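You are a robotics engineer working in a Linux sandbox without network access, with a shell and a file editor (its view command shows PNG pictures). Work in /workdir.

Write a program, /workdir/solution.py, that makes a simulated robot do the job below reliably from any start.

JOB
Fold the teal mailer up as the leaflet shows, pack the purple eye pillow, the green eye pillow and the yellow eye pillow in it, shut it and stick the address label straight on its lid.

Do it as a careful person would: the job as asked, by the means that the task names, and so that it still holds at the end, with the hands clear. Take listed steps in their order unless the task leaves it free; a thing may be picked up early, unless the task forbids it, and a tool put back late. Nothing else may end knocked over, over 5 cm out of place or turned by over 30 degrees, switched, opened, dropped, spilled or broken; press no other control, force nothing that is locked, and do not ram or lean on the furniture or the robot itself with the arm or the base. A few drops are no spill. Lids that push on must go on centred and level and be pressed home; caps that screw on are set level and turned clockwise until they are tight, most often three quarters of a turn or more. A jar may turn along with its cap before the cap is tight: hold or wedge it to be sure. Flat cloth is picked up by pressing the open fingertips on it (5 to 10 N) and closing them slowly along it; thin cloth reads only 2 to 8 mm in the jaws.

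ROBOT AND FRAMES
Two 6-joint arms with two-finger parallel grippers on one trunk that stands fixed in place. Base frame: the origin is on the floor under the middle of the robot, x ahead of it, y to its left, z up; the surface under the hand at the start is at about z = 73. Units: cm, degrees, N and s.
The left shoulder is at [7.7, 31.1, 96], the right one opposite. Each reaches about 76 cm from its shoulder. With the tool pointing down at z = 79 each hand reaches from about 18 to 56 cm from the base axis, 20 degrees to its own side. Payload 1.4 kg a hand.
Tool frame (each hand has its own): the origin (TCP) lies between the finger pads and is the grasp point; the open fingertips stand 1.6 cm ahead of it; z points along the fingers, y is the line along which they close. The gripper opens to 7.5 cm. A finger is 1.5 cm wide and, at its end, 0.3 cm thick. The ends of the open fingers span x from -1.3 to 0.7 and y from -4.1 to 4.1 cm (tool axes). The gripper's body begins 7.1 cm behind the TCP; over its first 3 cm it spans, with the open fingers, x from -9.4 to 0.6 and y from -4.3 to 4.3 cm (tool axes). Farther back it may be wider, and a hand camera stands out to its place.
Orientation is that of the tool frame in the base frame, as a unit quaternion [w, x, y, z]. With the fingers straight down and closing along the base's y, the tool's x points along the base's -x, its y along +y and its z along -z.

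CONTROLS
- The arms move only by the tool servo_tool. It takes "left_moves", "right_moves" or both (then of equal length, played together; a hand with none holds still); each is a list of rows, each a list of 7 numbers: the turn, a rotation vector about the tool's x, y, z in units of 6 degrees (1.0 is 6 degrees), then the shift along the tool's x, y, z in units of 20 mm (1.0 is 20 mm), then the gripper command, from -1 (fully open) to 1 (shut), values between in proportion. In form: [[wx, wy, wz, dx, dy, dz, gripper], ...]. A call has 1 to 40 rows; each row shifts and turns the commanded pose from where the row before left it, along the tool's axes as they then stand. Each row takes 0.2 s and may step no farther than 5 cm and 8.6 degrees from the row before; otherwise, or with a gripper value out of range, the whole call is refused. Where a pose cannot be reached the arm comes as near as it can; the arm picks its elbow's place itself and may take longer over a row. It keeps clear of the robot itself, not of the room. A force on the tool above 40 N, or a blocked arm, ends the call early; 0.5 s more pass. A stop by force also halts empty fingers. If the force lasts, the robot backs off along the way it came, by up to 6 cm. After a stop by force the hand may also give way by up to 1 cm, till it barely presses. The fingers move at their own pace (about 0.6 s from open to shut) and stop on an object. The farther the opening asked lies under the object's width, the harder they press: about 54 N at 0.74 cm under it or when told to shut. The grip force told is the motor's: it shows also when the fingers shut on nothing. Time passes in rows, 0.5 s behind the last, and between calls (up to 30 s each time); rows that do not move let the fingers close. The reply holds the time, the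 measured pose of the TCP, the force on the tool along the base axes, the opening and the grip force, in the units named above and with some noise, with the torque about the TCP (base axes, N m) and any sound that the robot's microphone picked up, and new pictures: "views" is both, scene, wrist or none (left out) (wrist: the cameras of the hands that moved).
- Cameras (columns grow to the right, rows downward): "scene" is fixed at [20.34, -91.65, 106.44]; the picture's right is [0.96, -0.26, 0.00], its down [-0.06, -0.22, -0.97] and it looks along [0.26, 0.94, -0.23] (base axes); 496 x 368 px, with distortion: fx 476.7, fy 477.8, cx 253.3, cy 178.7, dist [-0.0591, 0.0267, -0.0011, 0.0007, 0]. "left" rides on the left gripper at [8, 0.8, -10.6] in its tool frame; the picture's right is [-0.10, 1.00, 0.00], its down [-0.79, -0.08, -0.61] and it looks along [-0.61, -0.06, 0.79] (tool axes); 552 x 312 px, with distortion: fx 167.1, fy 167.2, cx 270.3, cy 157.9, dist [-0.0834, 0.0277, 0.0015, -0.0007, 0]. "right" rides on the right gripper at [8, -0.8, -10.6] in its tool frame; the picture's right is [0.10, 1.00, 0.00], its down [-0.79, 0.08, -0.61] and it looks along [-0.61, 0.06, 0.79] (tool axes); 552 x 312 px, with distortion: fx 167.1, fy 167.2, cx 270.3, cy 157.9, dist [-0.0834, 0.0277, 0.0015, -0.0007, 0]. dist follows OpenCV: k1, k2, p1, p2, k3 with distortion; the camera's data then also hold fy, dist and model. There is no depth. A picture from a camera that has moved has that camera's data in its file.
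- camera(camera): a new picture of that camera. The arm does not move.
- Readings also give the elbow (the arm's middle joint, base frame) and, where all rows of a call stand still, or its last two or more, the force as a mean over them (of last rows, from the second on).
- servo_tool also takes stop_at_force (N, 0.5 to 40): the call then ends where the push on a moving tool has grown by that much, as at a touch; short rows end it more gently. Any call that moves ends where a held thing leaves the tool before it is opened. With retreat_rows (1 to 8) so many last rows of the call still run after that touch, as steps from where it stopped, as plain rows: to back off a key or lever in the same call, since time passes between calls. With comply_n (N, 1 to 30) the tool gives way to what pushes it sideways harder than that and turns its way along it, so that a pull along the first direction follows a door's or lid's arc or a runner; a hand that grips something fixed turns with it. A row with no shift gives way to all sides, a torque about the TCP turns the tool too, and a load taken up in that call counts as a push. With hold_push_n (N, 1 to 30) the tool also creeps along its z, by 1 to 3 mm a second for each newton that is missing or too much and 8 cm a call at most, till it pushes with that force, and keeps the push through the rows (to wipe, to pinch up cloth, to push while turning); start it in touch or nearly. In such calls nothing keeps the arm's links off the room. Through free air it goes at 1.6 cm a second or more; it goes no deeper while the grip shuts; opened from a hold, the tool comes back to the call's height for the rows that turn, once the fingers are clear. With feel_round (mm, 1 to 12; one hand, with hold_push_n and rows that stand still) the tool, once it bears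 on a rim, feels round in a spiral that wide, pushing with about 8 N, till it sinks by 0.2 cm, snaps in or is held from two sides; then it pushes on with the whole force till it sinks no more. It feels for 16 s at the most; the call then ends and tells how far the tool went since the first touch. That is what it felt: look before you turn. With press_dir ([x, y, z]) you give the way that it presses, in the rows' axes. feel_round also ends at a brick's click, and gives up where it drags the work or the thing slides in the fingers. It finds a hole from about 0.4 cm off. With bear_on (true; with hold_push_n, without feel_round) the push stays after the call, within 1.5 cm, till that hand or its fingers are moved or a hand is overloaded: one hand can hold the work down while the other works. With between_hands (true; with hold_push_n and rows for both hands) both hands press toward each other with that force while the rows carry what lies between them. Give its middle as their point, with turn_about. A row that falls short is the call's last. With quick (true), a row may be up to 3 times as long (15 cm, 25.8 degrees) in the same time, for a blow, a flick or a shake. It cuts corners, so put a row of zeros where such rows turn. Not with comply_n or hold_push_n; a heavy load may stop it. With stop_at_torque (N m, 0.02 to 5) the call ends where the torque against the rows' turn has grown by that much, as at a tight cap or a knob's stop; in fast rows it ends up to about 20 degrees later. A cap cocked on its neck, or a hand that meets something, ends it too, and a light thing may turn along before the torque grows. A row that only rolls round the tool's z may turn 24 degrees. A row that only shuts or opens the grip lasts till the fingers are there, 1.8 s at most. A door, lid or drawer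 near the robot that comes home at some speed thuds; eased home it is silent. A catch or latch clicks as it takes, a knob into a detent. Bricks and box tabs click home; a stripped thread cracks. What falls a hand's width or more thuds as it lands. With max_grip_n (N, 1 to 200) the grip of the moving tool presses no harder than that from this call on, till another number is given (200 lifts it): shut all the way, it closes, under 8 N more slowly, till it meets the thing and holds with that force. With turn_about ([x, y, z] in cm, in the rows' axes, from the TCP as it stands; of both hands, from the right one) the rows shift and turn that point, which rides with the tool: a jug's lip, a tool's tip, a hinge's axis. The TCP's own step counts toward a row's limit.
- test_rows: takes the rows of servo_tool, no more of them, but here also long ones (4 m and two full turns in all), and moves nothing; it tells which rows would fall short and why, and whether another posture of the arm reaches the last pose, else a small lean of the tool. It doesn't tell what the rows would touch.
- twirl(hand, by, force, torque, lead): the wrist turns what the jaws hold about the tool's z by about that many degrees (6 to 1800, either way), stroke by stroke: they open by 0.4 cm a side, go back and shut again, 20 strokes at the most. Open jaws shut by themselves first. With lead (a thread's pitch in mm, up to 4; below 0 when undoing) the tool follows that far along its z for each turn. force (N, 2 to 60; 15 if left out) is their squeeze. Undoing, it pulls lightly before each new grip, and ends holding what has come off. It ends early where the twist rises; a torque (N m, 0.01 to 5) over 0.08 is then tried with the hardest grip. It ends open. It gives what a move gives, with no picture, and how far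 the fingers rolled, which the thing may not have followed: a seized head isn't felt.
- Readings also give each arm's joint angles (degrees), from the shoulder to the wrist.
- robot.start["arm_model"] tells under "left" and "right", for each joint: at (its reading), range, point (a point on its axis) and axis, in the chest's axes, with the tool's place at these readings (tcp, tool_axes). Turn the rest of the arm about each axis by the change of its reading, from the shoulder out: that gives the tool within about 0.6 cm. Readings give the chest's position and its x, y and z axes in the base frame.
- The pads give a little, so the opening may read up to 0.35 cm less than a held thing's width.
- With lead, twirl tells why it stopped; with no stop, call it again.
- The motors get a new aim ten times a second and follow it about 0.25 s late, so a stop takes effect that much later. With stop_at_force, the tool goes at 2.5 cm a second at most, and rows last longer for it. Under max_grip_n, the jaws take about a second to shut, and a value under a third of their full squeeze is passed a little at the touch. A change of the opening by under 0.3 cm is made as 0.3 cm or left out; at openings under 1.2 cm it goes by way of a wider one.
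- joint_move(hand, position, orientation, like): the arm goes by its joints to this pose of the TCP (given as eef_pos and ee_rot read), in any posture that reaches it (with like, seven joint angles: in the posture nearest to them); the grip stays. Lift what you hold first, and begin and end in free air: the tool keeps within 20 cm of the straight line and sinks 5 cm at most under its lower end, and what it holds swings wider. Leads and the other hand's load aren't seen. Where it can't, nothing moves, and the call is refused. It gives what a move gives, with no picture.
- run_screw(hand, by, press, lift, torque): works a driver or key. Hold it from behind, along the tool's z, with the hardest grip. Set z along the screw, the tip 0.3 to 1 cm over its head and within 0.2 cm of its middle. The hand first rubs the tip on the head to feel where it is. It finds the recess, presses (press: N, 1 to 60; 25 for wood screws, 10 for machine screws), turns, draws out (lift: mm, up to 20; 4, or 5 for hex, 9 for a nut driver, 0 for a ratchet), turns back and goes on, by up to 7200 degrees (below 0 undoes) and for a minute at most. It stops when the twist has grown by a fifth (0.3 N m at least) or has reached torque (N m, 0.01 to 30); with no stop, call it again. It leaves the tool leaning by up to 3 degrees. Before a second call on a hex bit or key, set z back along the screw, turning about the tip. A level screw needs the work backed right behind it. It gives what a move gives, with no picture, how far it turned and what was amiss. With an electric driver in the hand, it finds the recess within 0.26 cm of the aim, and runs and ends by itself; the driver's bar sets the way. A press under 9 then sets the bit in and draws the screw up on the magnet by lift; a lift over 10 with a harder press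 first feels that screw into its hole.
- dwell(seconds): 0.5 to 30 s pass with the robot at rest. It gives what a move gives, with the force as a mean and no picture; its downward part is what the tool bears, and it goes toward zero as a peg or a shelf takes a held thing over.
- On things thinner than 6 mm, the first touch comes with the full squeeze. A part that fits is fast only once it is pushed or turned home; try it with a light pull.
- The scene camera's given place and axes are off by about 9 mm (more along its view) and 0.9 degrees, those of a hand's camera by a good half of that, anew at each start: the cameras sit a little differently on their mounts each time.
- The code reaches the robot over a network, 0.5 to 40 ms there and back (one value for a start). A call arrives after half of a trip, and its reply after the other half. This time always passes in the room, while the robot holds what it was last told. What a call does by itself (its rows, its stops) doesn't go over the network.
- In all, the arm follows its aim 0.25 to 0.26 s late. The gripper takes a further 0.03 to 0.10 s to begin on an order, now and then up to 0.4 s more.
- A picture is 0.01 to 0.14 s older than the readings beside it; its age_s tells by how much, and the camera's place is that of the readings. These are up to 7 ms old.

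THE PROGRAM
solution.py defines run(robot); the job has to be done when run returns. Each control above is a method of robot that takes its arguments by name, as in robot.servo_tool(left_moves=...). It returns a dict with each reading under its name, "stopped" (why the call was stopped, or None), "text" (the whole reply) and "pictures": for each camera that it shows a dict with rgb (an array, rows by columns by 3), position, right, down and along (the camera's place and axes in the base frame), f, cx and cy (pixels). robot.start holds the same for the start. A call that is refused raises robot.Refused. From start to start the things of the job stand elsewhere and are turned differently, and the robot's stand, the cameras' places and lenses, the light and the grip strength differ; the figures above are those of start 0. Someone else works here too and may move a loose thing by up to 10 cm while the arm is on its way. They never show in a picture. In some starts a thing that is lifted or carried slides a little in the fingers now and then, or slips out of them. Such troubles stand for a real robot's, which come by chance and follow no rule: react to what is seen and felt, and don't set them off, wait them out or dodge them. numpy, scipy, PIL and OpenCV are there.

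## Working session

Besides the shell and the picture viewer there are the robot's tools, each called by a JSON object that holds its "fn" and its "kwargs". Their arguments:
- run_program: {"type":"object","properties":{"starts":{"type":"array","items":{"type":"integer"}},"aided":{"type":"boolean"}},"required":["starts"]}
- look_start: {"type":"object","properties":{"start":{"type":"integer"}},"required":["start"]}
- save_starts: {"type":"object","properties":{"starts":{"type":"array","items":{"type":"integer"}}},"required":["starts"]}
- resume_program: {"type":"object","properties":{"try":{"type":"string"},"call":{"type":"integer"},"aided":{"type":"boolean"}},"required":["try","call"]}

Start 0 reads:
clock: 0.0
left_eef_pos: [26.14, 46.53, 99.56]
left_ee_rot: [-0.001, -0.002, 1.0, 0.009]
left_ft_force: [0.2, 0.9, 0.1]
left_torque: [-0.01, -0.02, 0.01]
left_opening: 7.5
left_grip_force: 0.1
left_joint angles: [-33.6, 4.8, 0.0, 96.1, 78.7, 90.8, -33.4]
left_elbow: [9.5, 32.3, 122.28]
right_eef_pos: [25.76, -9.25, 101.52]
right_ee_rot: [0.0, -0.001, 1.0, -0.002]
right_ft_force: [0.0, 0.0, 0.1]
right_torque: [0.04, 0.0, -0.01]
right_opening: 7.5
right_grip_force: 0.0
right_joint angles: [40.8, 10.8, 0.0, 84.7, 84.6, 90.2, 40.7]
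right_elbow: [11.21, -25.5, 121.89]
chest position: [0.01, 0.0, 96.0]
chest axes: [[1.0, -0.0004, 0.0], [0.0004, 1.0, 0.0], [0.0, 0.0, 1.0]]
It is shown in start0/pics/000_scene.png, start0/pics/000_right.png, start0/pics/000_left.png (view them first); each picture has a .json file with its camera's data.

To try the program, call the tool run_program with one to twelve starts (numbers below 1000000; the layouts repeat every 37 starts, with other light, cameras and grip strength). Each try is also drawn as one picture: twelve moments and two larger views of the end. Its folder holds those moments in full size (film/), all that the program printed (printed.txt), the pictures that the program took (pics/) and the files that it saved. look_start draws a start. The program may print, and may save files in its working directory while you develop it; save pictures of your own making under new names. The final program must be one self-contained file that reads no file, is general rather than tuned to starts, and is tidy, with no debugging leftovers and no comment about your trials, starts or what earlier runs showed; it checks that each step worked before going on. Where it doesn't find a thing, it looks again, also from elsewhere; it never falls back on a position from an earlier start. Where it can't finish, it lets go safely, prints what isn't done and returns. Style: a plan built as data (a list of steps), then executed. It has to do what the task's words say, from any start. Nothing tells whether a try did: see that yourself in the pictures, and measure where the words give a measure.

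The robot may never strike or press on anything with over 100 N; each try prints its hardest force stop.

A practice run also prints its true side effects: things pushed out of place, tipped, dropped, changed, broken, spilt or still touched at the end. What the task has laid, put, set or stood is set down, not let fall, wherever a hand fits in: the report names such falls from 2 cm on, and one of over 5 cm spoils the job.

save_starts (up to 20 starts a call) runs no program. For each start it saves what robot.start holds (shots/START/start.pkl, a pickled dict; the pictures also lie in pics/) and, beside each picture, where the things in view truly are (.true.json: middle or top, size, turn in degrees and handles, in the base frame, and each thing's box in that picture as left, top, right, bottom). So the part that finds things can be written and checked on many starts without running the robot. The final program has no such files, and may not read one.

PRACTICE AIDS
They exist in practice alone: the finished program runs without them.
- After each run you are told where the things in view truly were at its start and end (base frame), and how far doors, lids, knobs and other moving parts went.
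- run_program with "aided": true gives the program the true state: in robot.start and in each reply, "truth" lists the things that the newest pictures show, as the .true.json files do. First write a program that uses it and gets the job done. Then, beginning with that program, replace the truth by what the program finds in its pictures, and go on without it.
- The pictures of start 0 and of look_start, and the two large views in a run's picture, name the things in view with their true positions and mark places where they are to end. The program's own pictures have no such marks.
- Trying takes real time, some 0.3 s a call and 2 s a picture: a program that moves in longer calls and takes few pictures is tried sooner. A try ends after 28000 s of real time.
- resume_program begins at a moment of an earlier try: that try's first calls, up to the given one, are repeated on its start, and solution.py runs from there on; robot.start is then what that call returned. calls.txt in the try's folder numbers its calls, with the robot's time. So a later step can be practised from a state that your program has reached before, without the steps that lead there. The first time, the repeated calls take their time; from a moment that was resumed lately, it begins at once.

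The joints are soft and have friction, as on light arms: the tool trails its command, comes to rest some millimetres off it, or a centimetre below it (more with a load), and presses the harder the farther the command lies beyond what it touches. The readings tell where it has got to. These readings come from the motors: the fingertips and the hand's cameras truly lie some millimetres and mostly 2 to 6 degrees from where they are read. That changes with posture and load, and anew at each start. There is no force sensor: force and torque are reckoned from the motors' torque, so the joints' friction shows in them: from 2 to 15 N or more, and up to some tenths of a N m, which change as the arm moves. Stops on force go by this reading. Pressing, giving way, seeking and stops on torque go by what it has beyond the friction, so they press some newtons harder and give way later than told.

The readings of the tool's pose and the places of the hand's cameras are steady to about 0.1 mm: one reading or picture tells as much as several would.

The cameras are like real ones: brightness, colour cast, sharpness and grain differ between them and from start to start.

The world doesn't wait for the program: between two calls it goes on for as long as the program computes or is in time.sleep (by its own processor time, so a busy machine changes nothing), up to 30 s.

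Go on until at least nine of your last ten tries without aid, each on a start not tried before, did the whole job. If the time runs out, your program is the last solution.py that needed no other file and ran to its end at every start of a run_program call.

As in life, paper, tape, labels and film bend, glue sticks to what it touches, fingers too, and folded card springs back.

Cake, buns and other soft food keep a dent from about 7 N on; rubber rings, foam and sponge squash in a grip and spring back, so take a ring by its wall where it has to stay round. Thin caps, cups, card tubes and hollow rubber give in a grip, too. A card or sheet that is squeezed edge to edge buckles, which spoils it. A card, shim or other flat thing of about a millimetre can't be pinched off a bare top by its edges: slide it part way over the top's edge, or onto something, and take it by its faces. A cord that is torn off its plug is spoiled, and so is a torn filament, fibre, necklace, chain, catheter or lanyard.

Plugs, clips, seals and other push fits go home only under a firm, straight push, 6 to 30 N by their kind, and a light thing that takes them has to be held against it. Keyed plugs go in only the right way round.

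```bash
cd /workdir; ls -laR . | head -50; cat start0/pics/*.json; nproc; free -g; python3 -V
```

```text
.:
total 16
drwxr-xr-x  4 agent agent 4096 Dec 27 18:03 .
drwxr-xr-x 22 root  root  4096 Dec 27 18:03 ..
drwxr-xr-x  2 agent agent 4096 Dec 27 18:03 pics
drwxr-xr-x  3 agent agent 4096 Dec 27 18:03 start0

./pics:
total 8
drwxr-xr-x 2 agent agent 4096 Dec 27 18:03 .
drwxr-xr-x 4 agent agent 4096 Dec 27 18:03 ..

./start0:
total 12
drwxr-xr-x 3 agent agent 4096 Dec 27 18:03 .
drwxr-xr-x 4 agent agent 4096 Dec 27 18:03 ..
drwxr-xr-x 2 agent agent 4096 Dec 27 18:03 pics

./start0/pics:
total 800
drwxr-xr-x 2 agent agent   4096 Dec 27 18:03 .
drwxr-xr-x 3 agent agent   4096 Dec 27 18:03 ..
-rw-r--r-- 1 agent agent    276 Jan  1  1970 000_left.json
-rw-r--r-- 1 agent agent 261604 Jan  1  1970 000_left.png
-rw-r--r-- 1 agent agent    275 Jan  1  1970 000_right.json
-rw-r--r-- 1 agent agent 264160 Jan  1  1970 000_right.png
-rw-r--r-- 1 agent agent    275 Jan  1  1970 000_scene.json
-rw-r--r-- 1 agent agent 267210 Jan  1  1970 000_scene.png
{"position": [18.13, 47.11, 110.13], "right": [0.0942, 0.9955, 0.0165], "down": [0.7888, -0.0847, 0.6087], "along": [0.6073, -0.0443, -0.7933], "f": 167.1, "cx": 270.3, "cy": 157.9, "fy": 167.2, "dist": [-0.0834, 0.0277, 0.0015, -0.0007, 0], "model": "radial", "age_s": 0.049}{"position": [17.76, -10.07, 112.1], "right": [-0.1008, 0.9949, -0.0039], "down": [0.787, 0.0821, 0.6114], "along": [0.6085, 0.0585, -0.7913], "f": 167.1, "cx": 270.3, "cy": 157.9, "fy": 167.2, "dist": [-0.0834, 0.0277, 0.0015, -0.0007, 0], "model": "radial", "age_s": 0.027}{"position": [20.34, -91.65, 106.44], "right": [0.9643, -0.2647, 0.0], "down": [-0.0606, -0.2208, -0.9734], "along": [0.2576, 0.9387, -0.229], "f": 476.7, "cx": 253.3, "cy": 178.7, "fy": 477.8, "dist":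 [-0.0591, 0.0267, -0.0011, 0.0007, 0], "model": "radial", "age_s": 0.029}2
               total        used        free      shared  buff/cache   available
Mem:               3           0           3           0           0           3
Swap:              0           0           0
Python 3.13.15
```

View /workdir/start0/pics/000_scene.png

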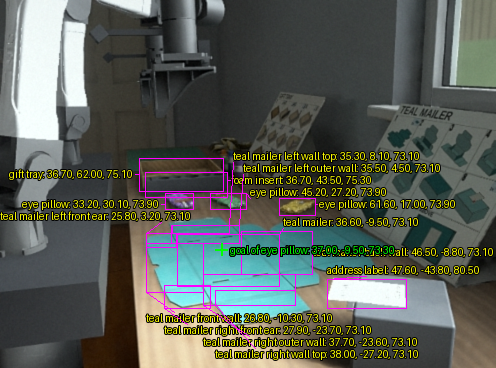

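View /workdir/start0/pics/000_right.png

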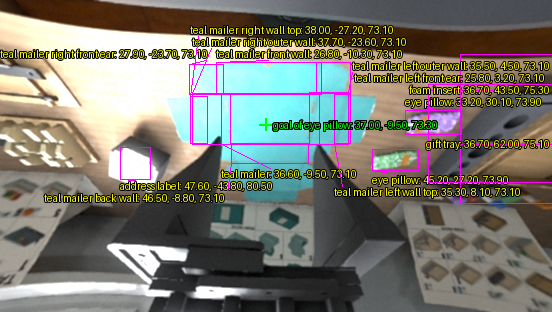

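View /workdir/start0/pics/000_left.png

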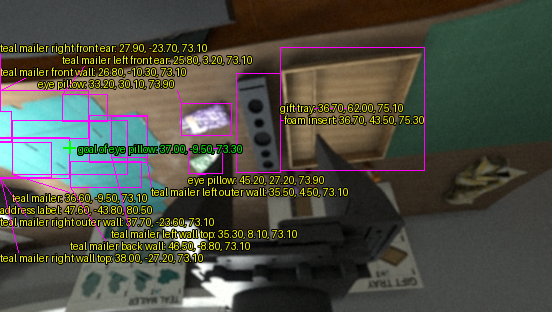

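{"fn": "save_starts", "kwargs": {"starts": [0,1,2,3,4,5,6,7,8,9,10,11,12,13,14,15,16,17,18,19]}}

```text
shots/0: start.pkl, pics/000_scene.true.json, pics/000_right.true.json, pics/000_left.true.json
shots/1: start.pkl, pics/000_scene.true.json, pics/000_right.true.json, pics/000_left.true.json
shots/2: start.pkl, pics/000_scene.true.json, pics/000_right.true.json, pics/000_left.true.json
shots/3: start.pkl, pics/000_scene.true.json, pics/000_right.true.json, pics/000_left.true.json
shots/4: start.pkl, pics/000_scene.true.json, pics/000_right.true.json, pics/000_left.true.json
shots/5: start.pkl, pics/000_scene.true.json, pics/000_right.true.json, pics/000_left.true.json
shots/6: start.pkl, pics/000_scene.true.json, pics/000_right.true.json, pics/000_left.true.json
shots/7: start.pkl, pics/000_scene.true.json, pics/000_right.true.json, pics/000_left.true.json
shots/8: start.pkl, pics/000_scene.true.json, pics/000_right.true.json, pics/000_left.true.json
shots/9: start.pkl, pics/000_scene.true.json, pics/000_right.true.json, pics/000_left.true.json
shots/10: start.pkl, pics/000_scene.true.json, pics/000_right.true.json, pics/000_left.true.json
shots/11: start.pkl, pics/000_scene.true.json, pics/000_right.true.json, pics/000_left.true.json
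shots/12: start.pkl, pics/000_scene.true.json, pics/000_right.true.json, pics/000_left.true.json
shots/13: start.pkl, pics/000_scene.true.json, pics/000_right.true.json, pics/000_left.true.json
shots/14: start.pkl, pics/000_scene.true.json, pics/000_right.true.json, pics/000_left.true.json
shots/15: start.pkl, pics/000_scene.true.json, pics/000_right.true.json, pics/000_left.true.json
shots/16: start.pkl, pics/000_scene.true.json, pics/000_right.true.json, pics/000_left.true.json
shots/17: start.pkl, pics/000_scene.true.json, pics/000_right.true.json, pics/000_left.true.json
shots/18: start.pkl, pics/000_scene.true.json, pics/000_right.true.json, pics/000_left.true.json
shots/19: start.pkl, pics/000_scene.true.json, pics/000_right.true.json, pics/000_left.true.json
```

```bash
cd /workdir; ls -R shots/0; cat shots/0/pics/000_scene.true.json; echo; python3 -c "
import pickle,pprint
d=pickle.load(open('shots/0/start.pkl','rb'))
for k,v in d.items():
    if k=='pictures':
        for kk,vv in v.items(): print(kk,{a:(b if a!='rgb' else b.shape) for a,b in vv.items()})
    else: print(k); pprint.pprint(v,width=200)
"
```

```text
shots/0:
pics
start.pkl

shots/0/pics:
000_left.json
000_left.png
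000_left.true.json
000_right.json
000_right.png
000_right.true.json
000_scene.json
000_scene.png
000_scene.true.json
{"time_s": 0.0, "things": [{"name": "teal mailer", "centre": [36.6, -9.5, 73.1], "size": [21.6, 13.3, 0.3], "yaw": -86.0, "tilt": 0, "foot_top_z": [73.0, 73.3], "box": [177, 234, 279, 286]}, {"name": "eye pillow", "centre": [33.2, 30.1, 73.9], "size": [5.4, 11.8, 1.8], "yaw": -172.0, "tilt": 0, "foot_top_z": [73.0, 74.8], "box": [165, 193, 193, 209]}, {"name": "teal mailer inside", "top": [37.0, -9.5, 73.3], "size": [17.2, 10.6], "yaw": -86.0}, {"name": "eye pillow", "centre": [45.2, 27.2, 73.9], "size": [5.4, 11.8, 1.8], "yaw": 16.0, "tilt": 0, "foot_top_z": [73.0, 74.8], "box": [210, 193, 246, 209]}, {"name": "eye pillow", "centre": [61.6, 17.0, 73.9], "size": [5.4, 11.8, 1.8], "yaw": -49.0, "tilt": 0, "foot_top_z": [73.0, 74.8], "box": [279, 198, 315, 215]}, {"name": "address label", "centre": [47.6, -43.8, 80.5], "size": [6.0, 9.0, 0.0], "yaw": -122.0, "tilt": 0, "foot_top_z": [80.4, 80.6], "box": [327, 279, 406, 308]}, {"name": "foam insert", "centre": [36.7, 43.5, 75.3], "size": [5.6, 23.4, 4.6], "yaw": -89.0, "tilt": 0, "foot_top_z": [73.0, 77.6], "box": [145, 172, 227, 197]}, {"name": "teal mailer front wall", "centre": [26.8, -10.3, 73.1], "moves": "turns", "axis": [-0.08, 1.0, 0.0], "pivot": [30.0, -10.1, 73.1], "now": 0.0, "shut_open": [90.0, 0.0], "box": [146, 243, 203, 292]}, {"name": "gift tray", "centre": [36.7, 62.0, 75.1], "size": [25.3, 24.6, 4.2], "yaw": -90.0, "tilt": 0, "foot_top_z": [73.0, 77.2], "box": [139, 158, 223, 191]}, {"name": "teal mailer left front ear", "centre": [25.8, 3.2, 73.1], "handles": [[26.0, 5.6, 73.1]], "moves": "turns", "axis": [1.0, 0.08, 0.0], "pivot": [25.9, 0.2, 73.1], "now": -0.0, "shut_open": [90.0, 0.0], "box":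 [146, 233, 176, 247]}, {"name": "teal mailer right front ear", "centre": [27.9, -23.7, 73.1], "handles": [[28.5, -26.2, 73.1]], "moves": "turns", "axis": [-1.0, -0.08, 0.0], "pivot": [27.5, -20.8, 73.1], "now": -0.0, "shut_open": [90.0, 0.0], "box": [164, 285, 210, 308]}, {"name": "teal mailer left outer wall", "centre": [35.5, 4.5, 73.1], "moves": "turns", "axis": [1.0, 0.08, 0.0], "pivot": [35.8, 1.3, 73.1], "now": 0.0, "shut_open": [90.0, 0.0], "box": [171, 225, 239, 243]}, {"name": "teal mailer right outer wall", "centre": [37.7, -23.6, 73.1], "moves": "turns", "axis": [-1.0, -0.08, 0.0], "pivot": [37.4, -20.3, 73.1], "now": 0.0, "shut_open": [90.0, 0.0], "box": [203, 274, 295, 305]}, {"name": "teal mailer left wall top", "centre": [35.3, 8.1, 73.1], "moves": "turns", "axis": [1.0, 0.08, 0.0], "pivot": [35.3, 7.7, 73.1], "now": 0.0, "shut_open": [90.0, 0.0], "box": [172, 225, 229, 233]}, {"name": "teal mailer back wall", "centre": [46.5, -8.8, 73.1], "moves": "turns", "axis": [0.08, -1.0, 0.0], "pivot": [43.2, -9.0, 73.1], "now": -0.0, "shut_open": [90.0, 0.0], "box": [241, 231, 312, 274]}, {"name": "teal mailer right wall top", "centre": [38.0, -27.2, 73.1], "moves": "turns", "axis": [-1.0, -0.08, 0.0], "pivot": [37.9, -26.8, 73.1], "now": 0.0, "shut_open": [90.0, 0.0], "box": [215, 290, 295, 305]}]}
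stopped
None
text
('clock: 0.0\n'
 'left_eef_pos: [26.14, 46.53, 99.56]\n'
 'left_ee_rot: [-0.001, -0.002, 1.0, 0.009]\n'
 'left_ft_force: [0.2, 0.9, 0.1]\n'
 'left_torque: [-0.01, -0.02, 0.01]\n'
 'left_opening: 7.5\n'
 'left_grip_force: 0.1\n'
 'left_joint angles: [-33.6, 4.8, 0.0, 96.1, 78.7, 90.8, -33.4]\n'
 'left_elbow: [9.5, 32.3, 122.28]\n'
 'right_eef_pos: [25.76, -9.25, 101.52]\n'
 'right_ee_rot: [0.0, -0.001, 1.0, -0.002]\n'
 'right_ft_force: [0.0, 0.0, 0.1]\n'
 'right_torque: [0.04, 0.0, -0.01]\n'
 'right_opening: 7.5\n'
 'right_grip_force: 0.0\n'
 'right_joint angles: [40.8, 10.8, 0.0, 84.7, 84.6, 90.2, 40.7]\n'
 'right_elbow: [11.21, -25.5, 121.89]\n'
 'chest position: [0.01, 0.0, 96.0]\n'
 'chest axes: [[1.0, -0.0004, 0.0], [0.0004, 1.0, 0.0], [0.0, 0.0, 1.0]]')
clock
0.0
left_eef_pos
[26.14, 46.53, 99.56]
left_ee_rot
[-0.001, -0.002, 1.0, 0.009]
left_ft_force
[0.2, 0.9, 0.1]
left_torque
[-0.01, -0.02, 0.01]
left_opening
7.5
left_grip_force
0.1
left_joint angles
[-33.6, 4.8, 0.0, 96.1, 78.7, 90.8, -33.4]
left_elbow
[9.5, 32.3, 122.28]
right_eef_pos
[25.76, -9.25, 101.52]
right_ee_rot
[0.0, -0.001, 1.0, -0.002]
right_ft_force
[0.0, 0.0, 0.1]
right_torque
[0.04, 0.0, -0.01]
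right_opening
7.5
right_grip_force
0.0
right_joint angles
[40.8, 10.8, 0.0, 84.7, 84.6, 90.2, 40.7]
right_elbow
[11.21, -25.5, 121.89]
chest position
[0.01, 0.0, 96.0]
chest axes
[[1.0, -0.0004, 0.0], [0.0004, 1.0, 0.0], [0.0, 0.0, 1.0]]
scene {'position': array([ 20.34, -91.65, 106.44]), 'right': array([ 0.9643, -0.2647,  0.    ]), 'down': array([-0.0606, -0.2208, -0.9734]), 'along': array([ 0.2576,  0.9387, -0.229 ]), 'f': 476.7, 'cx': 253.3, 'cy': 178.7, 'fy': 477.8, 'dist': array([-0.0591,  0.0267, -0.0011,  0.0007,  0.    ]), 'model': 'radial', 'age_s': 0.029, 'rgb': (368, 496, 3)}
right {'position': array([ 17.76, -10.07, 112.1 ]), 'right': array([-0.1008,  0.9949, -0.0039]), 'down': array([0.787 , 0.0821, 0.6114]), 'along': array([ 0.6085,  0.0585, -0.7913]), 'f': 167.1, 'cx': 270.3, 'cy': 157.9, 'fy': 167.2, 'dist': array([-0.0834,  0.0277,  0.0015, -0.0007,  0.    ]), 'model': 'radial', 'age_s': 0.027, 'rgb': (312, 552, 3)}
left {'position': array([ 18.13,  47.11, 110.13]), 'right': array([0.0942, 0.9955, 0.0165]), 'down': array([ 0.7888, -0.0847,  0.6087]), 'along': array([ 0.6073, -0.0443, -0.7933]), 'f': 167.1, 'cx': 270.3, 'cy': 157.9, 'fy': 167.2, 'dist': array([-0.0834,  0.0277,  0.0015, -0.0007,  0.    ]), 'model': 'radial', 'age_s': 0.049, 'rgb': (312, 552, 3)}
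arm_model
{'left': {'at': [-33.56, 4.77, 0.0, 96.07, 78.68, 90.84, -33.38],
          'axis': [[0.0, 0.0, -1.0], [-0.5527, 0.8334, 0.0], [0.0, 0.0, 0.0], [-0.5527, 0.8334, 0.0], [-0.5527, 0.8334, 0.0], [0.8333, 0.5527, 0.0083], [0.0012, -0.0169, 0.9999]],
          'point': [[6.0, 30.0, -4.09], [7.67, 31.1, 0.0], [7.67, 31.1, 0.0], [9.5, 32.32, 26.31], [30.49, 46.24, 27.59], [33.83, 48.46, 20.23], [30.54, 46.34, 16.66]],
          'range': [[-148.0, 173.0], [-88.0, 118.0], [0.0, 0.0], [2.0, 175.0], [-88.0, 88.0], [2.0, 178.0], [-118.0, 118.0]],
          'slides': [False, False, False, False, False, False, False],
          'tcp': [26.12, 46.54, 3.57],
          'tool_axes': [[-1.0, -0.0032, 0.0011], [-0.0032, 0.9999, 0.0169], [-0.0012, 0.0169, -0.9999]]},
 'right': {'at': [40.83, 10.79, 0.0, 84.74, 84.58, 90.19, 40.66],
           'axis': [[0.0, 0.0, 1.0], [-0.6538, 0.7567, 0.0], [0.0, 0.0, 0.0], [-0.6538, 0.7567, 0.0], [-0.6538, 0.7567, 0.0], [-0.7567, -0.6538, 0.002], [0.0006, -0.0038, -1.0]],
           'point': [[6.0, -30.0, -4.09], [7.51, -28.69, 0.0], [7.51, -28.69, 0.0], [11.25, -25.46, 25.93], [30.14, -9.14, 29.54], [33.12, -6.57, 22.14], [30.13, -9.16, 18.61]],
           'range': [[-148.0, 173.0], [-88.0, 118.0], [0.0, 0.0], [2.0, 175.0], [-88.0, 88.0], [2.0, 178.0], [-118.0, 118.0]],
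           'slides': [False, False, False, False, False, False, False],
           'tcp': [25.74, -9.22, 5.51],
           'tool_axes': [[-1.0, -0.0029, -0.0006], [-0.0029, 1.0, -0.0038], [0.0006, -0.0038, -1.0]]}}
```

```bash
cd /workdir; mkdir -p v; cat > mont.py <<'E'
import sys
from PIL import Image
def mont(files,out,cols=2,scale=1.0):
    ims=[Image.open(f).convert('RGB') for f in files]
    ims=[i.resize((int(i.width*scale),int(i.height*scale)),Image.LANCZOS) for i in ims]
    w=max(i.width for i in ims);h=max(i.height for i in ims)
    rows=(len(ims)+cols-1)//cols
    M=Image.new('RGB',(w*cols,h*rows))
    for k,i in enumerate(ims): M.paste(i,((k%cols)*w,(k//cols)*h))
    M.save(out)
if __name__=='__main__':
    mont(sys.argv[4:],sys.argv[1],int(sys.argv[2]),float(sys.argv[3]))
E
python3 mont.py v/a.png 1 3 shots/0/pics/000_scene.png; python3 mont.py v/b.png 1 3 shots/0/pics/000_right.png; python3 mont.py v/c.png 4 0.9 shots/{1,2,3,4,5,6,7,8,9,10,11,12}/pics/000_scene.png; cat shots/0/pics/000_right.true.json
```

```text
{"time_s": 0.0, "things": [{"name": "teal mailer", "centre": [36.6, -9.5, 73.1], "size": [21.6, 13.3, 0.3], "yaw": -86.0, "tilt": 0, "foot_top_z": [73.0, 73.3], "box": [221, 93, 319, 144]}, {"name": "eye pillow", "centre": [33.2, 30.1, 73.9], "size": [5.4, 11.8, 1.8], "yaw": -172.0, "tilt": 0, "foot_top_z": [73.0, 74.8], "box": [405, 110, 461, 134]}, {"name": "teal mailer inside", "top": [37.0, -9.5, 73.3], "size": [17.2, 10.6], "yaw": -86.0}, {"name": "eye pillow", "centre": [45.2, 27.2, 73.9], "size": [5.4, 11.8, 1.8], "yaw": 16.0, "tilt": 0, "foot_top_z": [73.0, 74.8], "box": [372, 149, 418, 170]}, {"name": "eye pillow", "centre": [61.6, 17.0, 73.9], "size": [5.4, 11.8, 1.8], "yaw": -49.0, "tilt": 0, "foot_top_z": [73.0, 74.8]}, {"name": "address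 label", "centre": [47.6, -43.8, 80.5], "size": [6.0, 9.0, 0.0], "yaw": -122.0, "tilt": 0, "foot_top_z": [80.4, 80.6], "box": [120, 147, 150, 179]}, {"name": "foam insert", "centre": [36.7, 43.5, 75.3], "size": [5.6, 23.4, 4.6], "yaw": -89.0, "tilt": 0, "foot_top_z": [73.0, 77.6], "box": [428, 84, 579, 182]}, {"name": "teal mailer front wall", "centre": [26.8, -10.3, 73.1], "moves": "turns", "axis": [-0.08, 1.0, 0.0], "pivot": [30.0, -10.1, 73.1], "now": 0.0, "shut_open": [90.0, 0.0], "box": [216, 62, 321, 94]}, {"name": "gift tray", "centre": [36.7, 62.0, 75.1], "size": [25.3, 24.6, 4.2], "yaw": -90.0, "tilt": 0, "foot_top_z": [73.0, 77.2], "box": [460, 54, 856, 203]}, {"name": "teal mailer left front ear", "centre": [25.8, 3.2, 73.1], "handles": [[26.0, 5.6, 73.1]], "moves": "turns", "axis": [1.0, 0.08, 0.0], "pivot": [25.9, 0.2, 73.1], "now": -0.0, "shut_open": [90.0, 0.0], "box": [316, 62, 350, 93]}, {"name": "teal mailer right front ear", "centre": [27.9, -23.7, 73.1], "handles": [[28.5, -26.2, 73.1]], "moves": "turns", "axis": [-1.0, -0.08, 0.0], "pivot": [27.5, -20.8, 73.1], "now": -0.0, "shut_open": [90.0, 0.0], "box": [189, 64, 223, 94]}, {"name": "teal mailer left outer wall", "centre": [35.5, 4.5, 73.1], "moves": "turns", "axis": [1.0, 0.08, 0.0], "pivot": [35.8, 1.3, 73.1], "now": 0.0, "shut_open": [90.0, 0.0], "box": [309, 92, 348, 144]}, {"name": "teal mailer right outer wall", "centre": [37.7, -23.6, 73.1], "moves": "turns", "axis": [-1.0, -0.08, 0.0], "pivot": [37.4, -20.3, 73.1], "now": 0.0, "shut_open": [90.0, 0.0], "box": [192, 93, 230, 144]}, {"name": "teal mailer left wall top", "centre": [35.3, 8.1, 73.1], "moves": "turns", "axis": [1.0, 0.08, 0.0], "pivot": [35.3, 7.7, 73.1], "now": 0.0, "shut_open": [90.0, 0.0], "box": [334, 94, 350, 143]}, {"name":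 "teal mailer back wall", "centre": [46.5, -8.8, 73.1], "moves": "turns", "axis": [0.08, -1.0, 0.0], "pivot": [43.2, -9.0, 73.1], "now": -0.0, "shut_open": [90.0, 0.0], "box": [231, 143, 308, 163]}, {"name": "teal mailer right wall top", "centre": [38.0, -27.2, 73.1], "moves": "turns", "axis": [-1.0, -0.08, 0.0], "pivot": [37.9, -26.8, 73.1], "now": 0.0, "shut_open": [90.0, 0.0], "box": [190, 96, 207, 143]}]}
```

View /workdir/v/a.png

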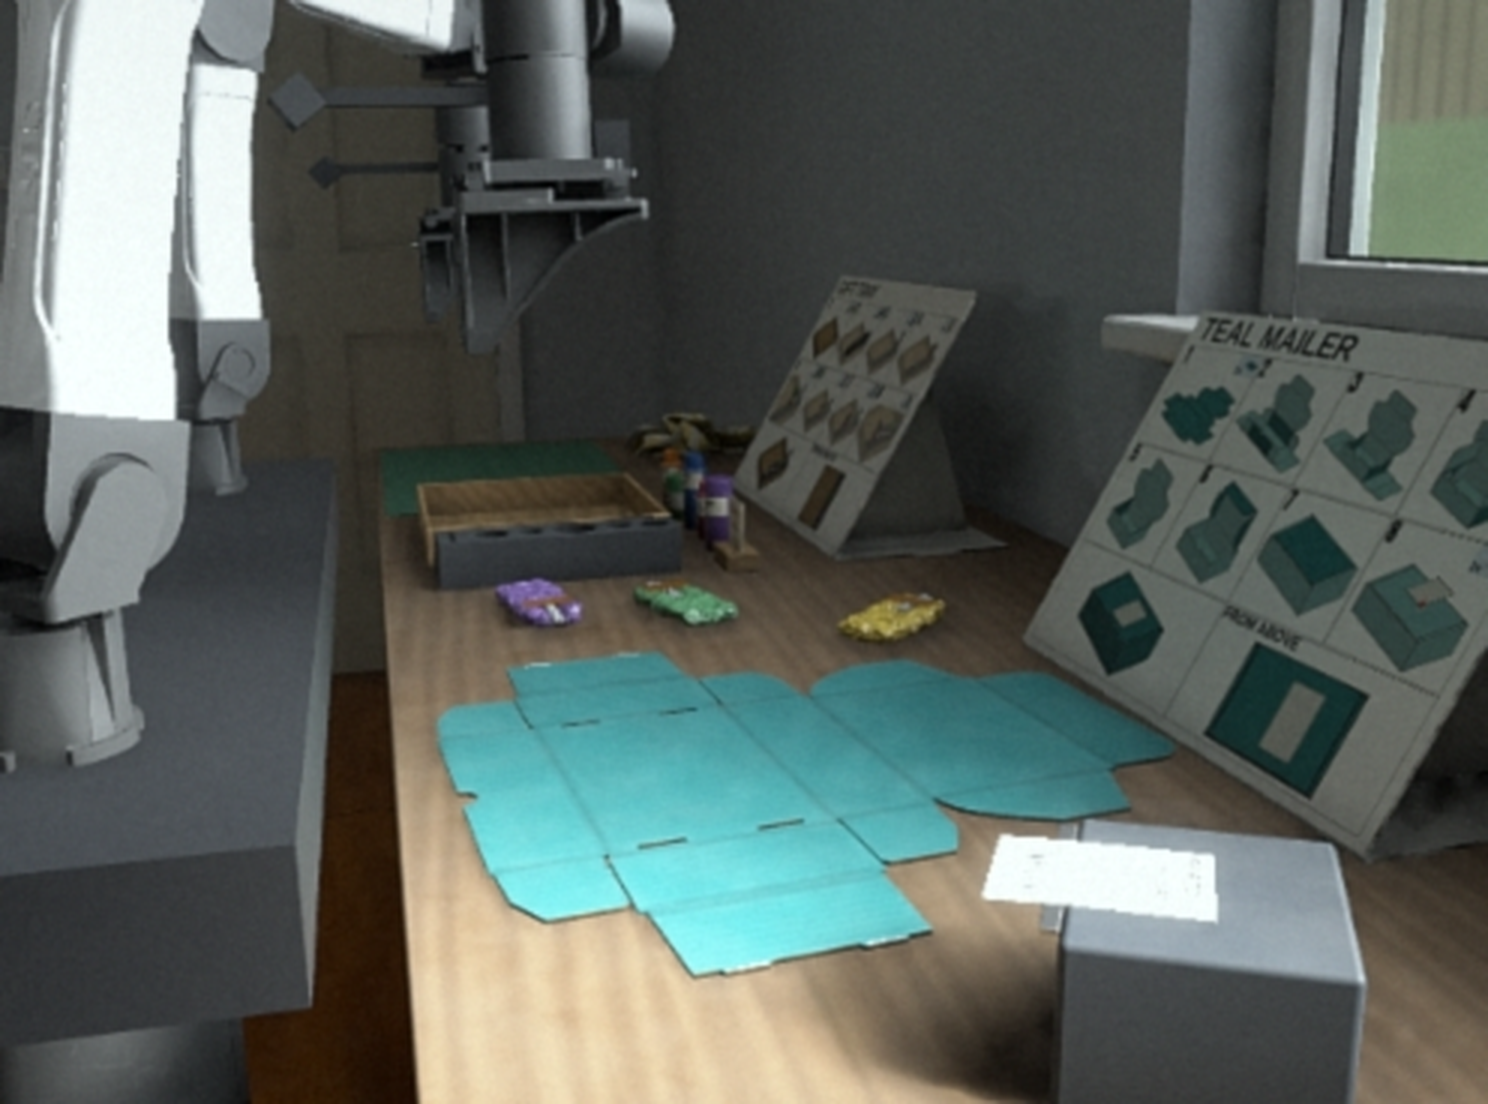

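View /workdir/v/b.png

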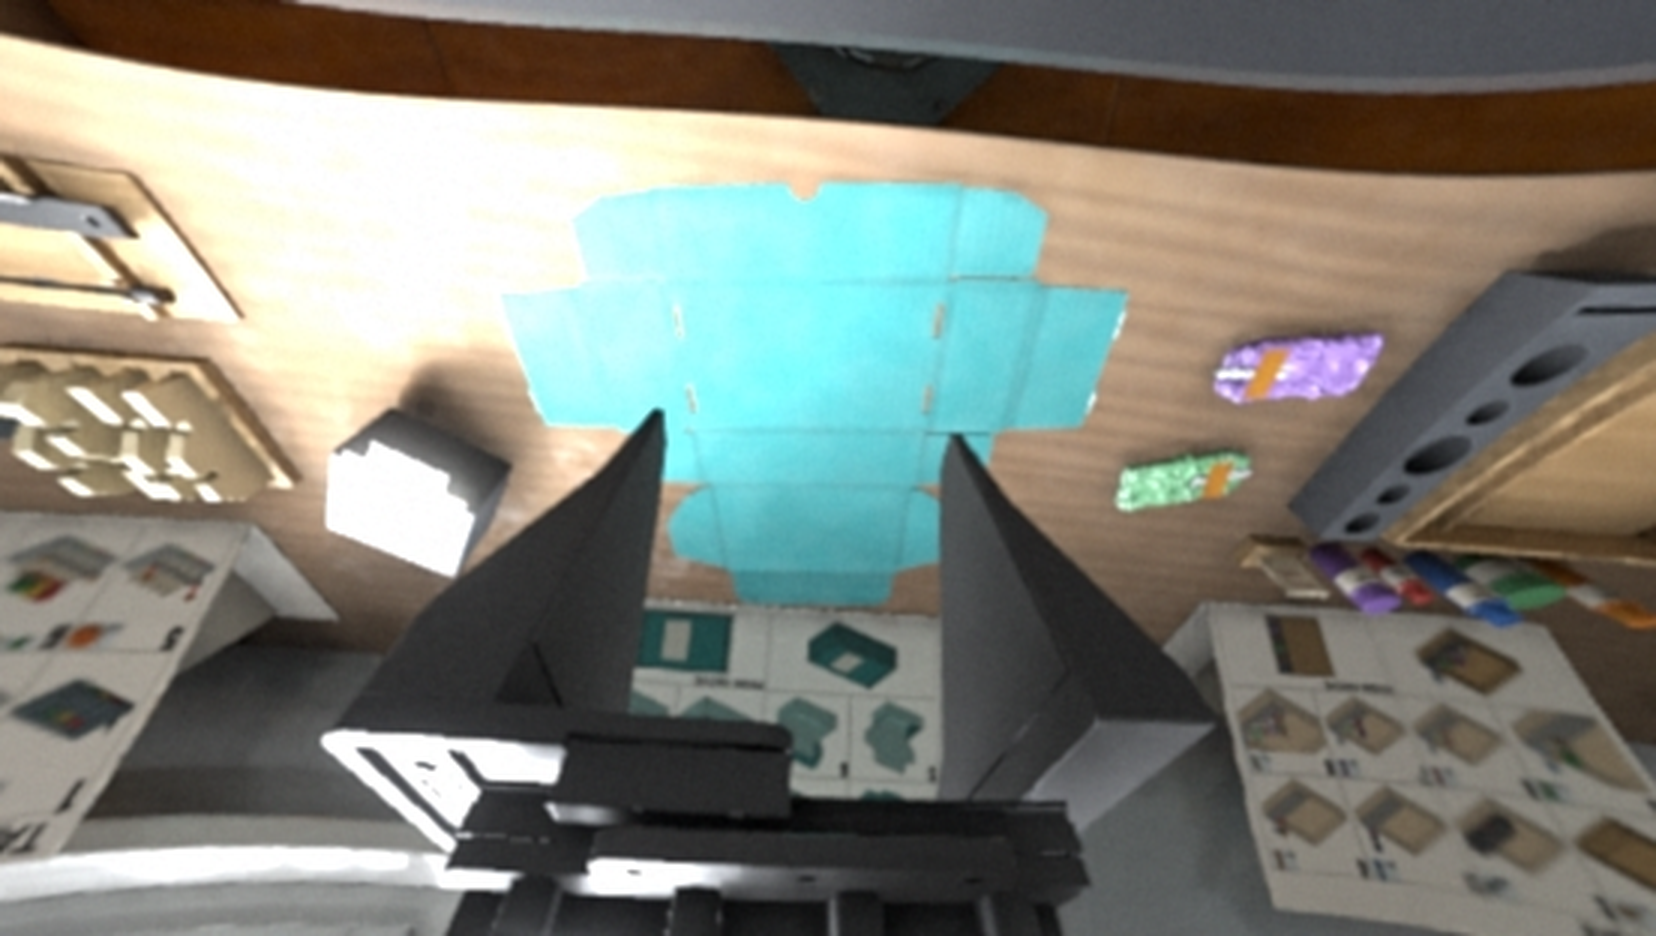

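View /workdir/v/c.png

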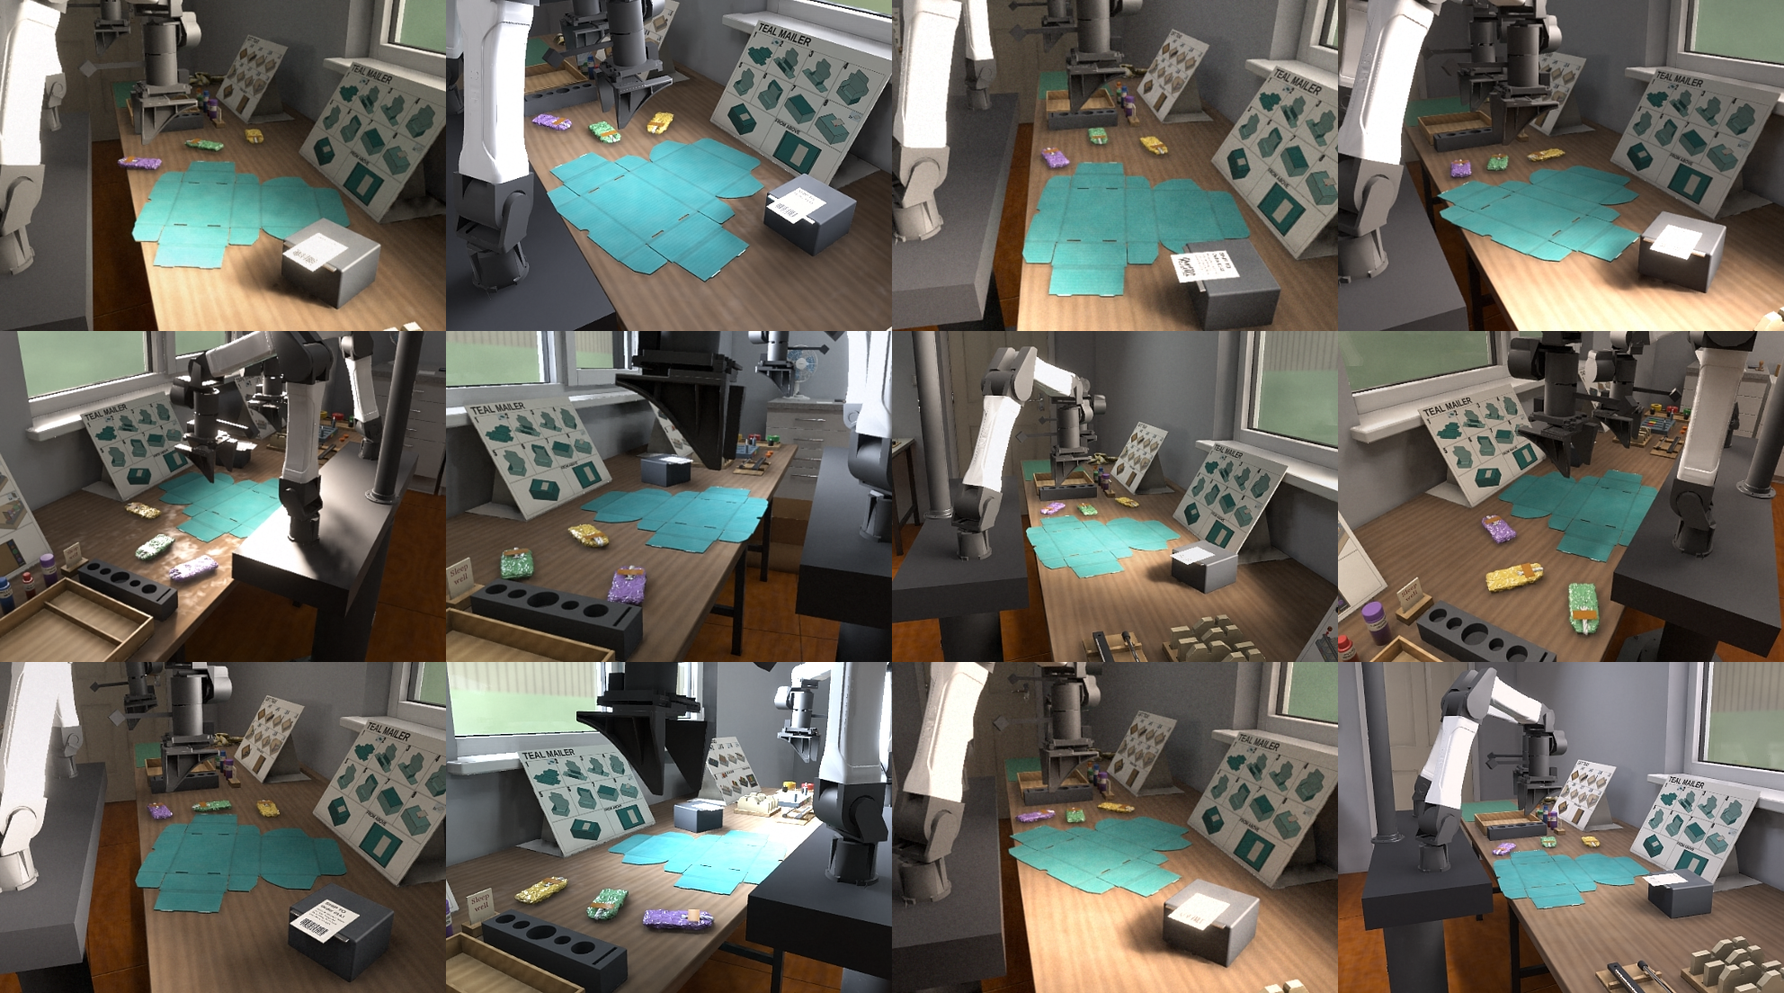

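{"fn": "save_starts", "kwargs": {"starts": [20,21,22,23,24,25,26,27,28,29,30,31,32,33,34,35,36,37,38,39]}}

```text
shots/20: start.pkl, pics/000_scene.true.json, pics/000_right.true.json, pics/000_left.true.json
shots/21: start.pkl, pics/000_scene.true.json, pics/000_right.true.json, pics/000_left.true.json
shots/22: start.pkl, pics/000_scene.true.json, pics/000_right.true.json, pics/000_left.true.json
shots/23: start.pkl, pics/000_scene.true.json, pics/000_right.true.json, pics/000_left.true.json
shots/24: start.pkl, pics/000_scene.true.json, pics/000_right.true.json, pics/000_left.true.json
shots/25: start.pkl, pics/000_scene.true.json, pics/000_right.true.json, pics/000_left.true.json
shots/26: start.pkl, pics/000_scene.true.json, pics/000_right.true.json, pics/000_left.true.json
shots/27: start.pkl, pics/000_scene.true.json, pics/000_right.true.json, pics/000_left.true.json
shots/28: start.pkl, pics/000_scene.true.json, pics/000_right.true.json, pics/000_left.true.json
shots/29: start.pkl, pics/000_scene.true.json, pics/000_right.true.json, pics/000_left.true.json
shots/30: start.pkl, pics/000_scene.true.json, pics/000_right.true.json, pics/000_left.true.json
shots/31: start.pkl, pics/000_scene.true.json, pics/000_right.true.json, pics/000_left.true.json
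shots/32: start.pkl, pics/000_scene.true.json, pics/000_right.true.json, pics/000_left.true.json
shots/33: start.pkl, pics/000_scene.true.json, pics/000_right.true.json, pics/000_left.true.json
shots/34: start.pkl, pics/000_scene.true.json, pics/000_right.true.json, pics/000_left.true.json
shots/35: start.pkl, pics/000_scene.true.json, pics/000_right.true.json, pics/000_left.true.json
shots/36: start.pkl, pics/000_scene.true.json, pics/000_right.true.json, pics/000_left.true.json
shots/37: start.pkl, pics/000_scene.true.json, pics/000_right.true.json, pics/000_left.true.json
shots/38: start.pkl, pics/000_scene.true.json, pics/000_right.true.json, pics/000_left.true.json
shots/39: start.pkl, pics/000_scene.true.json, pics/000_right.true.json, pics/000_left.true.json
```

```bash
cd /workdir; cat > tab.py <<'E'
import json,glob,pickle
names=set()
for s in range(40):
    th={}
    pil=[]
    for c in ['scene','left','right']:
        try: t=json.load(open(f'shots/{s}/pics/000_{c}.true.json'))['things']
        except: continue
        for x in t:
            names.add(x['name'])
            if x['name']=='eye pillow':
                k=(tuple(x['centre'][:2]),x['yaw'])
                if k not in pil: pil.append(k)
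            else: th[x['name']]=x
    d=pickle.load(open(f'shots/{s}/start.pkl','rb'))
    m=th.get('teal mailer',{});l=th.get('address label',{})
    print(s,m.get('centre'),m.get('size'),m.get('yaw'),'| L',l.get('centre'),l.get('yaw'),'|',pil,'| foam',th.get('foam insert',{}).get('centre'))
print(names)
E
python3 tab.py
```

```text
0 [36.6, -9.5, 73.1] [21.6, 13.3, 0.3] -86.0 | L [47.6, -43.8, 80.5] -122.0 | [((33.2, 30.1), -172.0), ((45.2, 27.2), 16.0), ((61.6, 17.0), -49.0)] | foam [36.7, 43.5, 75.3]
1 [40.3, 2.3, 73.1] [21.6, 13.3, 0.3] -110.0 | L [50.6, -32.2, 80.5] -65.0 | [((28.3, 28.6), 62.0), ((48.8, 37.5), 46.0), ((66.4, 40.6), 167.0)] | foam [41.7, 58.5, 75.3]
2 [34.6, -10.1, 73.1] [21.6, 13.3, 0.3] -76.0 | L [54.6, -34.3, 80.5] -83.0 | [((30.8, 35.8), -149.0), ((41.0, 22.0), -178.0), ((56.3, 19.4), 133.0)] | foam None
3 [34.8, -10.9, 73.1] [21.6, 13.3, 0.3] -100.0 | L [48.4, -39.2, 80.5] -93.0 | [((26.4, 17.5), 16.0), ((40.4, 30.9), -179.0), ((56.2, 21.0), -171.0)] | foam [36.7, 43.5, 75.3]
4 [40.0, -2.2, 73.1] [21.6, 13.3, 0.3] -62.0 | L [52.5, -35.7, 80.5] -58.0 | [((32.9, 31.2), -14.0), ((44.0, 31.5), -24.0), ((58.8, 30.9), 99.0)] | foam None
5 [35.6, 0.4, 73.1] [21.6, 13.3, 0.3] -100.0 | L [53.7, -32.0, 80.5] -79.0 | [((29.8, 38.3), -24.0), ((43.6, 35.6), -1.0), ((60.0, 21.2), -94.0)] | foam None
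6 [41.7, -7.8, 73.1] [21.6, 13.3, 0.3] -90.0 | L [59.2, -32.6, 80.5] -110.0 | [((42.8, 34.2), -160.0), ((65.3, 34.1), -139.0), ((59.8, 18.2), 54.0)] | foam [46.7, 48.5, 75.3]
7 [32.4, 4.1, 73.1] [21.6, 13.3, 0.3] -83.0 | L [55.4, -29.8, 80.5] -69.0 | [((28.4, 36.7), 146.0), ((40.8, 33.3), 5.0), ((58.0, 38.2), -165.0)] | foam [36.7, 53.5, 75.3]
8 [31.2, 3.9, 73.1] [21.6, 13.3, 0.3] -84.0 | L [51.8, -22.1, 80.5] -84.0 | [((51.8, 29.0), -117.0), ((21.5, 42.2), 28.0), ((37.5, 41.4), 138.0)] | foam None
9 [39.8, -2.5, 73.1] [21.6, 13.3, 0.3] -108.0 | L [51.0, -43.6, 80.5] -61.0 | [((31.1, 26.7), 9.0), ((46.9, 26.0), 91.0), ((62.6, 20.0), -7.0)] | foam [41.7, 48.5, 75.3]
10 [39.3, -5.0, 73.1] [21.6, 13.3, 0.3] -81.0 | L [56.3, -25.7, 80.5] -108.0 | [((32.2, 33.5), 117.0), ((46.6, 35.2), 22.0), ((61.9, 36.8), -173.0)] | foam [41.7, 53.5, 75.3]
11 [36.5, 5.3, 73.1] [21.6, 13.3, 0.3] -59.0 | L [45.9, -37.3, 80.5] -55.0 | [((27.5, 36.7), -70.0), ((38.9, 34.5), -6.0), ((53.2, 37.7), -135.0)] | foam None
12 [37.3, -7.7, 73.1] [21.6, 13.3, 0.3] -95.0 | L [57.9, -41.7, 80.5] -95.0 | [((31.9, 19.7), 146.0), ((49.9, 23.0), 165.0), ((64.7, 17.8), 169.0)] | foam None
13 [37.0, -2.6, 73.1] [21.6, 13.3, 0.3] -97.0 | L [45.3, -45.7, 80.5] -53.0 | [((27.6, 24.1), -179.0), ((56.9, 20.0), 16.0), ((44.4, 24.0), 70.0)] | foam None
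14 [43.4, -1.7, 73.1] [21.6, 13.3, 0.3] -124.0 | L [51.5, -42.4, 80.5] -81.0 | [((34.2, 34.3), -34.0), ((57.4, 36.8), 136.0), ((68.7, 22.3), 37.0)] | foam [41.7, 48.5, 75.3]
15 [39.5, -2.0, 73.1] [21.6, 13.3, 0.3] -78.0 | L [58.3, -25.2, 80.5] -87.0 | [((36.8, 35.0), 109.0), ((50.7, 31.4), 0.0), ((64.6, 28.5), 164.0)] | foam None
16 [31.7, -3.7, 73.1] [21.6, 13.3, 0.3] -119.0 | L [50.6, -38.9, 80.5] -115.0 | [((25.3, 25.6), -19.0), ((38.6, 28.1), -151.0), ((54.5, 23.6), -142.0)] | foam None
17 [29.9, -15.7, 73.1] [21.6, 13.3, 0.3] -89.0 | L [42.8, -38.1, 80.5] -121.0 | [((23.2, 19.6), 179.0), ((34.4, 22.9), -10.0), ((46.2, 10.9), -34.0)] | foam None
18 [41.2, -0.6, 73.1] [21.6, 13.3, 0.3] -89.0 | L [48.9, -34.4, 80.5] -89.0 | [((31.9, 32.8), -10.0), ((43.5, 34.4), -6.0), ((63.4, 29.8), -79.0)] | foam None
19 [41.3, -10.7, 73.1] [21.6, 13.3, 0.3] -90.0 | L [60.7, -35.5, 80.5] -65.0 | [((36.8, 22.6), -128.0), ((46.8, 36.9), -12.0), ((52.5, 21.2), -107.0)] | foam None
20 [27.5, -1.3, 73.1] [21.6, 13.3, 0.3] -94.0 | L [45.9, -24.7, 80.5] -125.0 | [((21.7, 36.4), 171.0), ((34.9, 35.5), -31.0), ((44.3, 20.8), 71.0)] | foam None
21 [41.7, 3.5, 73.1] [21.6, 13.3, 0.3] -110.0 | L [56.8, -26.8, 80.5] -120.0 | [((32.6, 37.0), -154.0), ((47.7, 38.8), -179.0), ((64.7, 20.9), -10.0)] | foam [41.7, 53.5, 75.3]
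22 [29.2, -10.7, 73.1] [21.6, 13.3, 0.3] -73.0 | L [51.3, -35.5, 80.5] -98.0 | [((26.7, 25.6), -51.0), ((45.3, 31.1), 122.0), ((49.4, 16.2), 17.0)] | foam None
23 [43.5, -7.7, 73.1] [21.6, 13.3, 0.3] -117.0 | L [61.7, -40.8, 80.5] -109.0 | [((37.7, 26.5), -89.0), ((63.2, 25.2), 35.0), ((64.9, 11.2), 134.0)] | foam [46.7, 38.5, 75.3]
24 [39.4, -7.6, 73.1] [21.6, 13.3, 0.3] -72.0 | L [59.6, -34.3, 80.5] -60.0 | [((33.4, 31.1), 25.0), ((49.6, 23.1), 3.0), ((60.6, 32.6), -87.0)] | foam [41.7, 48.5, 75.3]
25 [33.7, -12.6, 73.1] [21.6, 13.3, 0.3] -74.0 | L [50.9, -35.4, 80.5] -113.0 | [((27.3, 21.7), -23.0), ((38.3, 18.3), 17.0), ((54.5, 21.9), -178.0)] | foam [36.7, 43.5, 75.3]
26 [35.0, -18.6, 73.1] [21.6, 13.3, 0.3] -87.0 | L [47.3, -52.5, 80.5] -98.0 | [((32.9, 18.4), 103.0), ((45.9, 14.6), 22.0), ((62.1, 10.5), -14.0)] | foam [41.7, 38.5, 75.3]
27 [32.0, 13.1, 73.1] [21.6, 13.3, 0.3] -92.0 | L [58.6, -29.9, 80.5] -68.0 | [((29.2, 44.8), -113.0), ((58.1, 33.1), -156.0), ((45.4, 41.1), -178.0)] | foam None
28 [40.1, -12.3, 73.1] [21.6, 13.3, 0.3] -110.0 | L [59.9, -40.5, 80.5] -70.0 | [((32.7, 27.1), 30.0), ((45.0, 30.1), -152.0), ((55.7, 15.1), 42.0)] | foam None
29 [33.3, -7.6, 73.1] [21.6, 13.3, 0.3] -70.0 | L [51.4, -34.8, 80.5] -103.0 | [((29.7, 26.7), -27.0), ((41.7, 24.5), 10.0), ((53.7, 28.9), -143.0)] | foam [36.7, 43.5, 75.3]
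30 [36.7, -0.6, 73.1] [21.6, 13.3, 0.3] -88.0 | L [46.6, -32.0, 80.5] -115.0 | [((27.8, 32.5), 168.0), ((40.8, 34.3), -74.0), ((60.6, 27.5), 162.0)] | foam [36.7, 53.5, 75.3]
31 [41.4, -1.9, 73.1] [21.6, 13.3, 0.3] -105.0 | L [52.2, -37.8, 80.5] -71.0 | [((31.9, 33.2), -28.0), ((43.0, 38.2), -175.0), ((56.7, 33.0), 118.0)] | foam None
32 [31.5, 7.9, 73.1] [21.6, 13.3, 0.3] -74.0 | L [48.2, -31.4, 80.5] -73.0 | [((27.3, 42.8), 58.0), ((42.0, 40.7), -4.0), ((53.5, 47.4), 77.0)] | foam [36.7, 58.5, 75.3]
33 [36.3, 3.8, 73.1] [21.6, 13.3, 0.3] -73.0 | L [56.3, -27.4, 80.5] -70.0 | [((31.7, 41.1), 156.0), ((44.2, 46.1), 35.0), ((64.2, 37.3), -163.0)] | foam None
34 [39.2, -6.7, 73.1] [21.6, 13.3, 0.3] -114.0 | L [53.1, -39.8, 80.5] -61.0 | [((32.2, 30.2), -161.0), ((44.4, 33.3), 17.0), ((62.1, 26.4), -4.0)] | foam None
35 [40.0, 0.9, 73.1] [21.6, 13.3, 0.3] -124.0 | L [61.0, -36.5, 80.5] -53.0 | [((35.7, 42.6), -87.0), ((43.5, 32.0), -180.0), ((52.8, 34.2), 25.0)] | foam None
36 [33.1, -8.2, 73.1] [21.6, 13.3, 0.3] -109.0 | L [47.9, -40.0, 80.5] -81.0 | [((26.9, 28.6), -180.0), ((39.0, 27.7), 23.0), ((54.9, 23.4), 161.0)] | foam [36.7, 48.5, 75.3]
37 [36.6, -9.5, 73.1] [21.6, 13.3, 0.3] -86.0 | L [47.6, -43.8, 80.5] -122.0 | [((33.2, 30.1), -172.0), ((45.2, 27.2), 16.0), ((61.6, 17.0), -49.0)] | foam None
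38 [40.3, 2.3, 73.1] [21.6, 13.3, 0.3] -110.0 | L [50.6, -32.2, 80.5] -65.0 | [((28.3, 28.6), 62.0), ((48.8, 37.5), 46.0), ((66.4, 40.6), 167.0)] | foam [41.7, 58.5, 75.3]
39 [34.6, -10.1, 73.1] [21.6, 13.3, 0.3] -76.0 | L [54.6, -34.3, 80.5] -83.0 | [((30.8, 35.8), -149.0), ((41.0, 22.0), -178.0), ((56.3, 19.4), 133.0)] | foam [36.7, 48.5, 75.3]
{'gift tray', 'bar holder', 'teal mailer right inner wall', 'cheek plate', 'teal mailer left outer wall', 'teal mailer right lid wing', 'teal mailer right outer wall', 'teal mailer front wall', 'foam insert', 'teal mailer right front ear', 'teal mailer left back ear', 'teal mailer back wall', 'teal mailer lid', 'teal mailer left front ear', 'address label', 'guide rod', 'lavender tube', 'teal mailer right back ear', 'tear bar', 'teal mailer right wall top', 'teal mailer', 'teal mailer left lid wing', 'cheek holder', 'teal mailer inside', 'eye pillow', 'teal mailer left wall top', 'teal mailer left inner wall', 'label feeder'}
```

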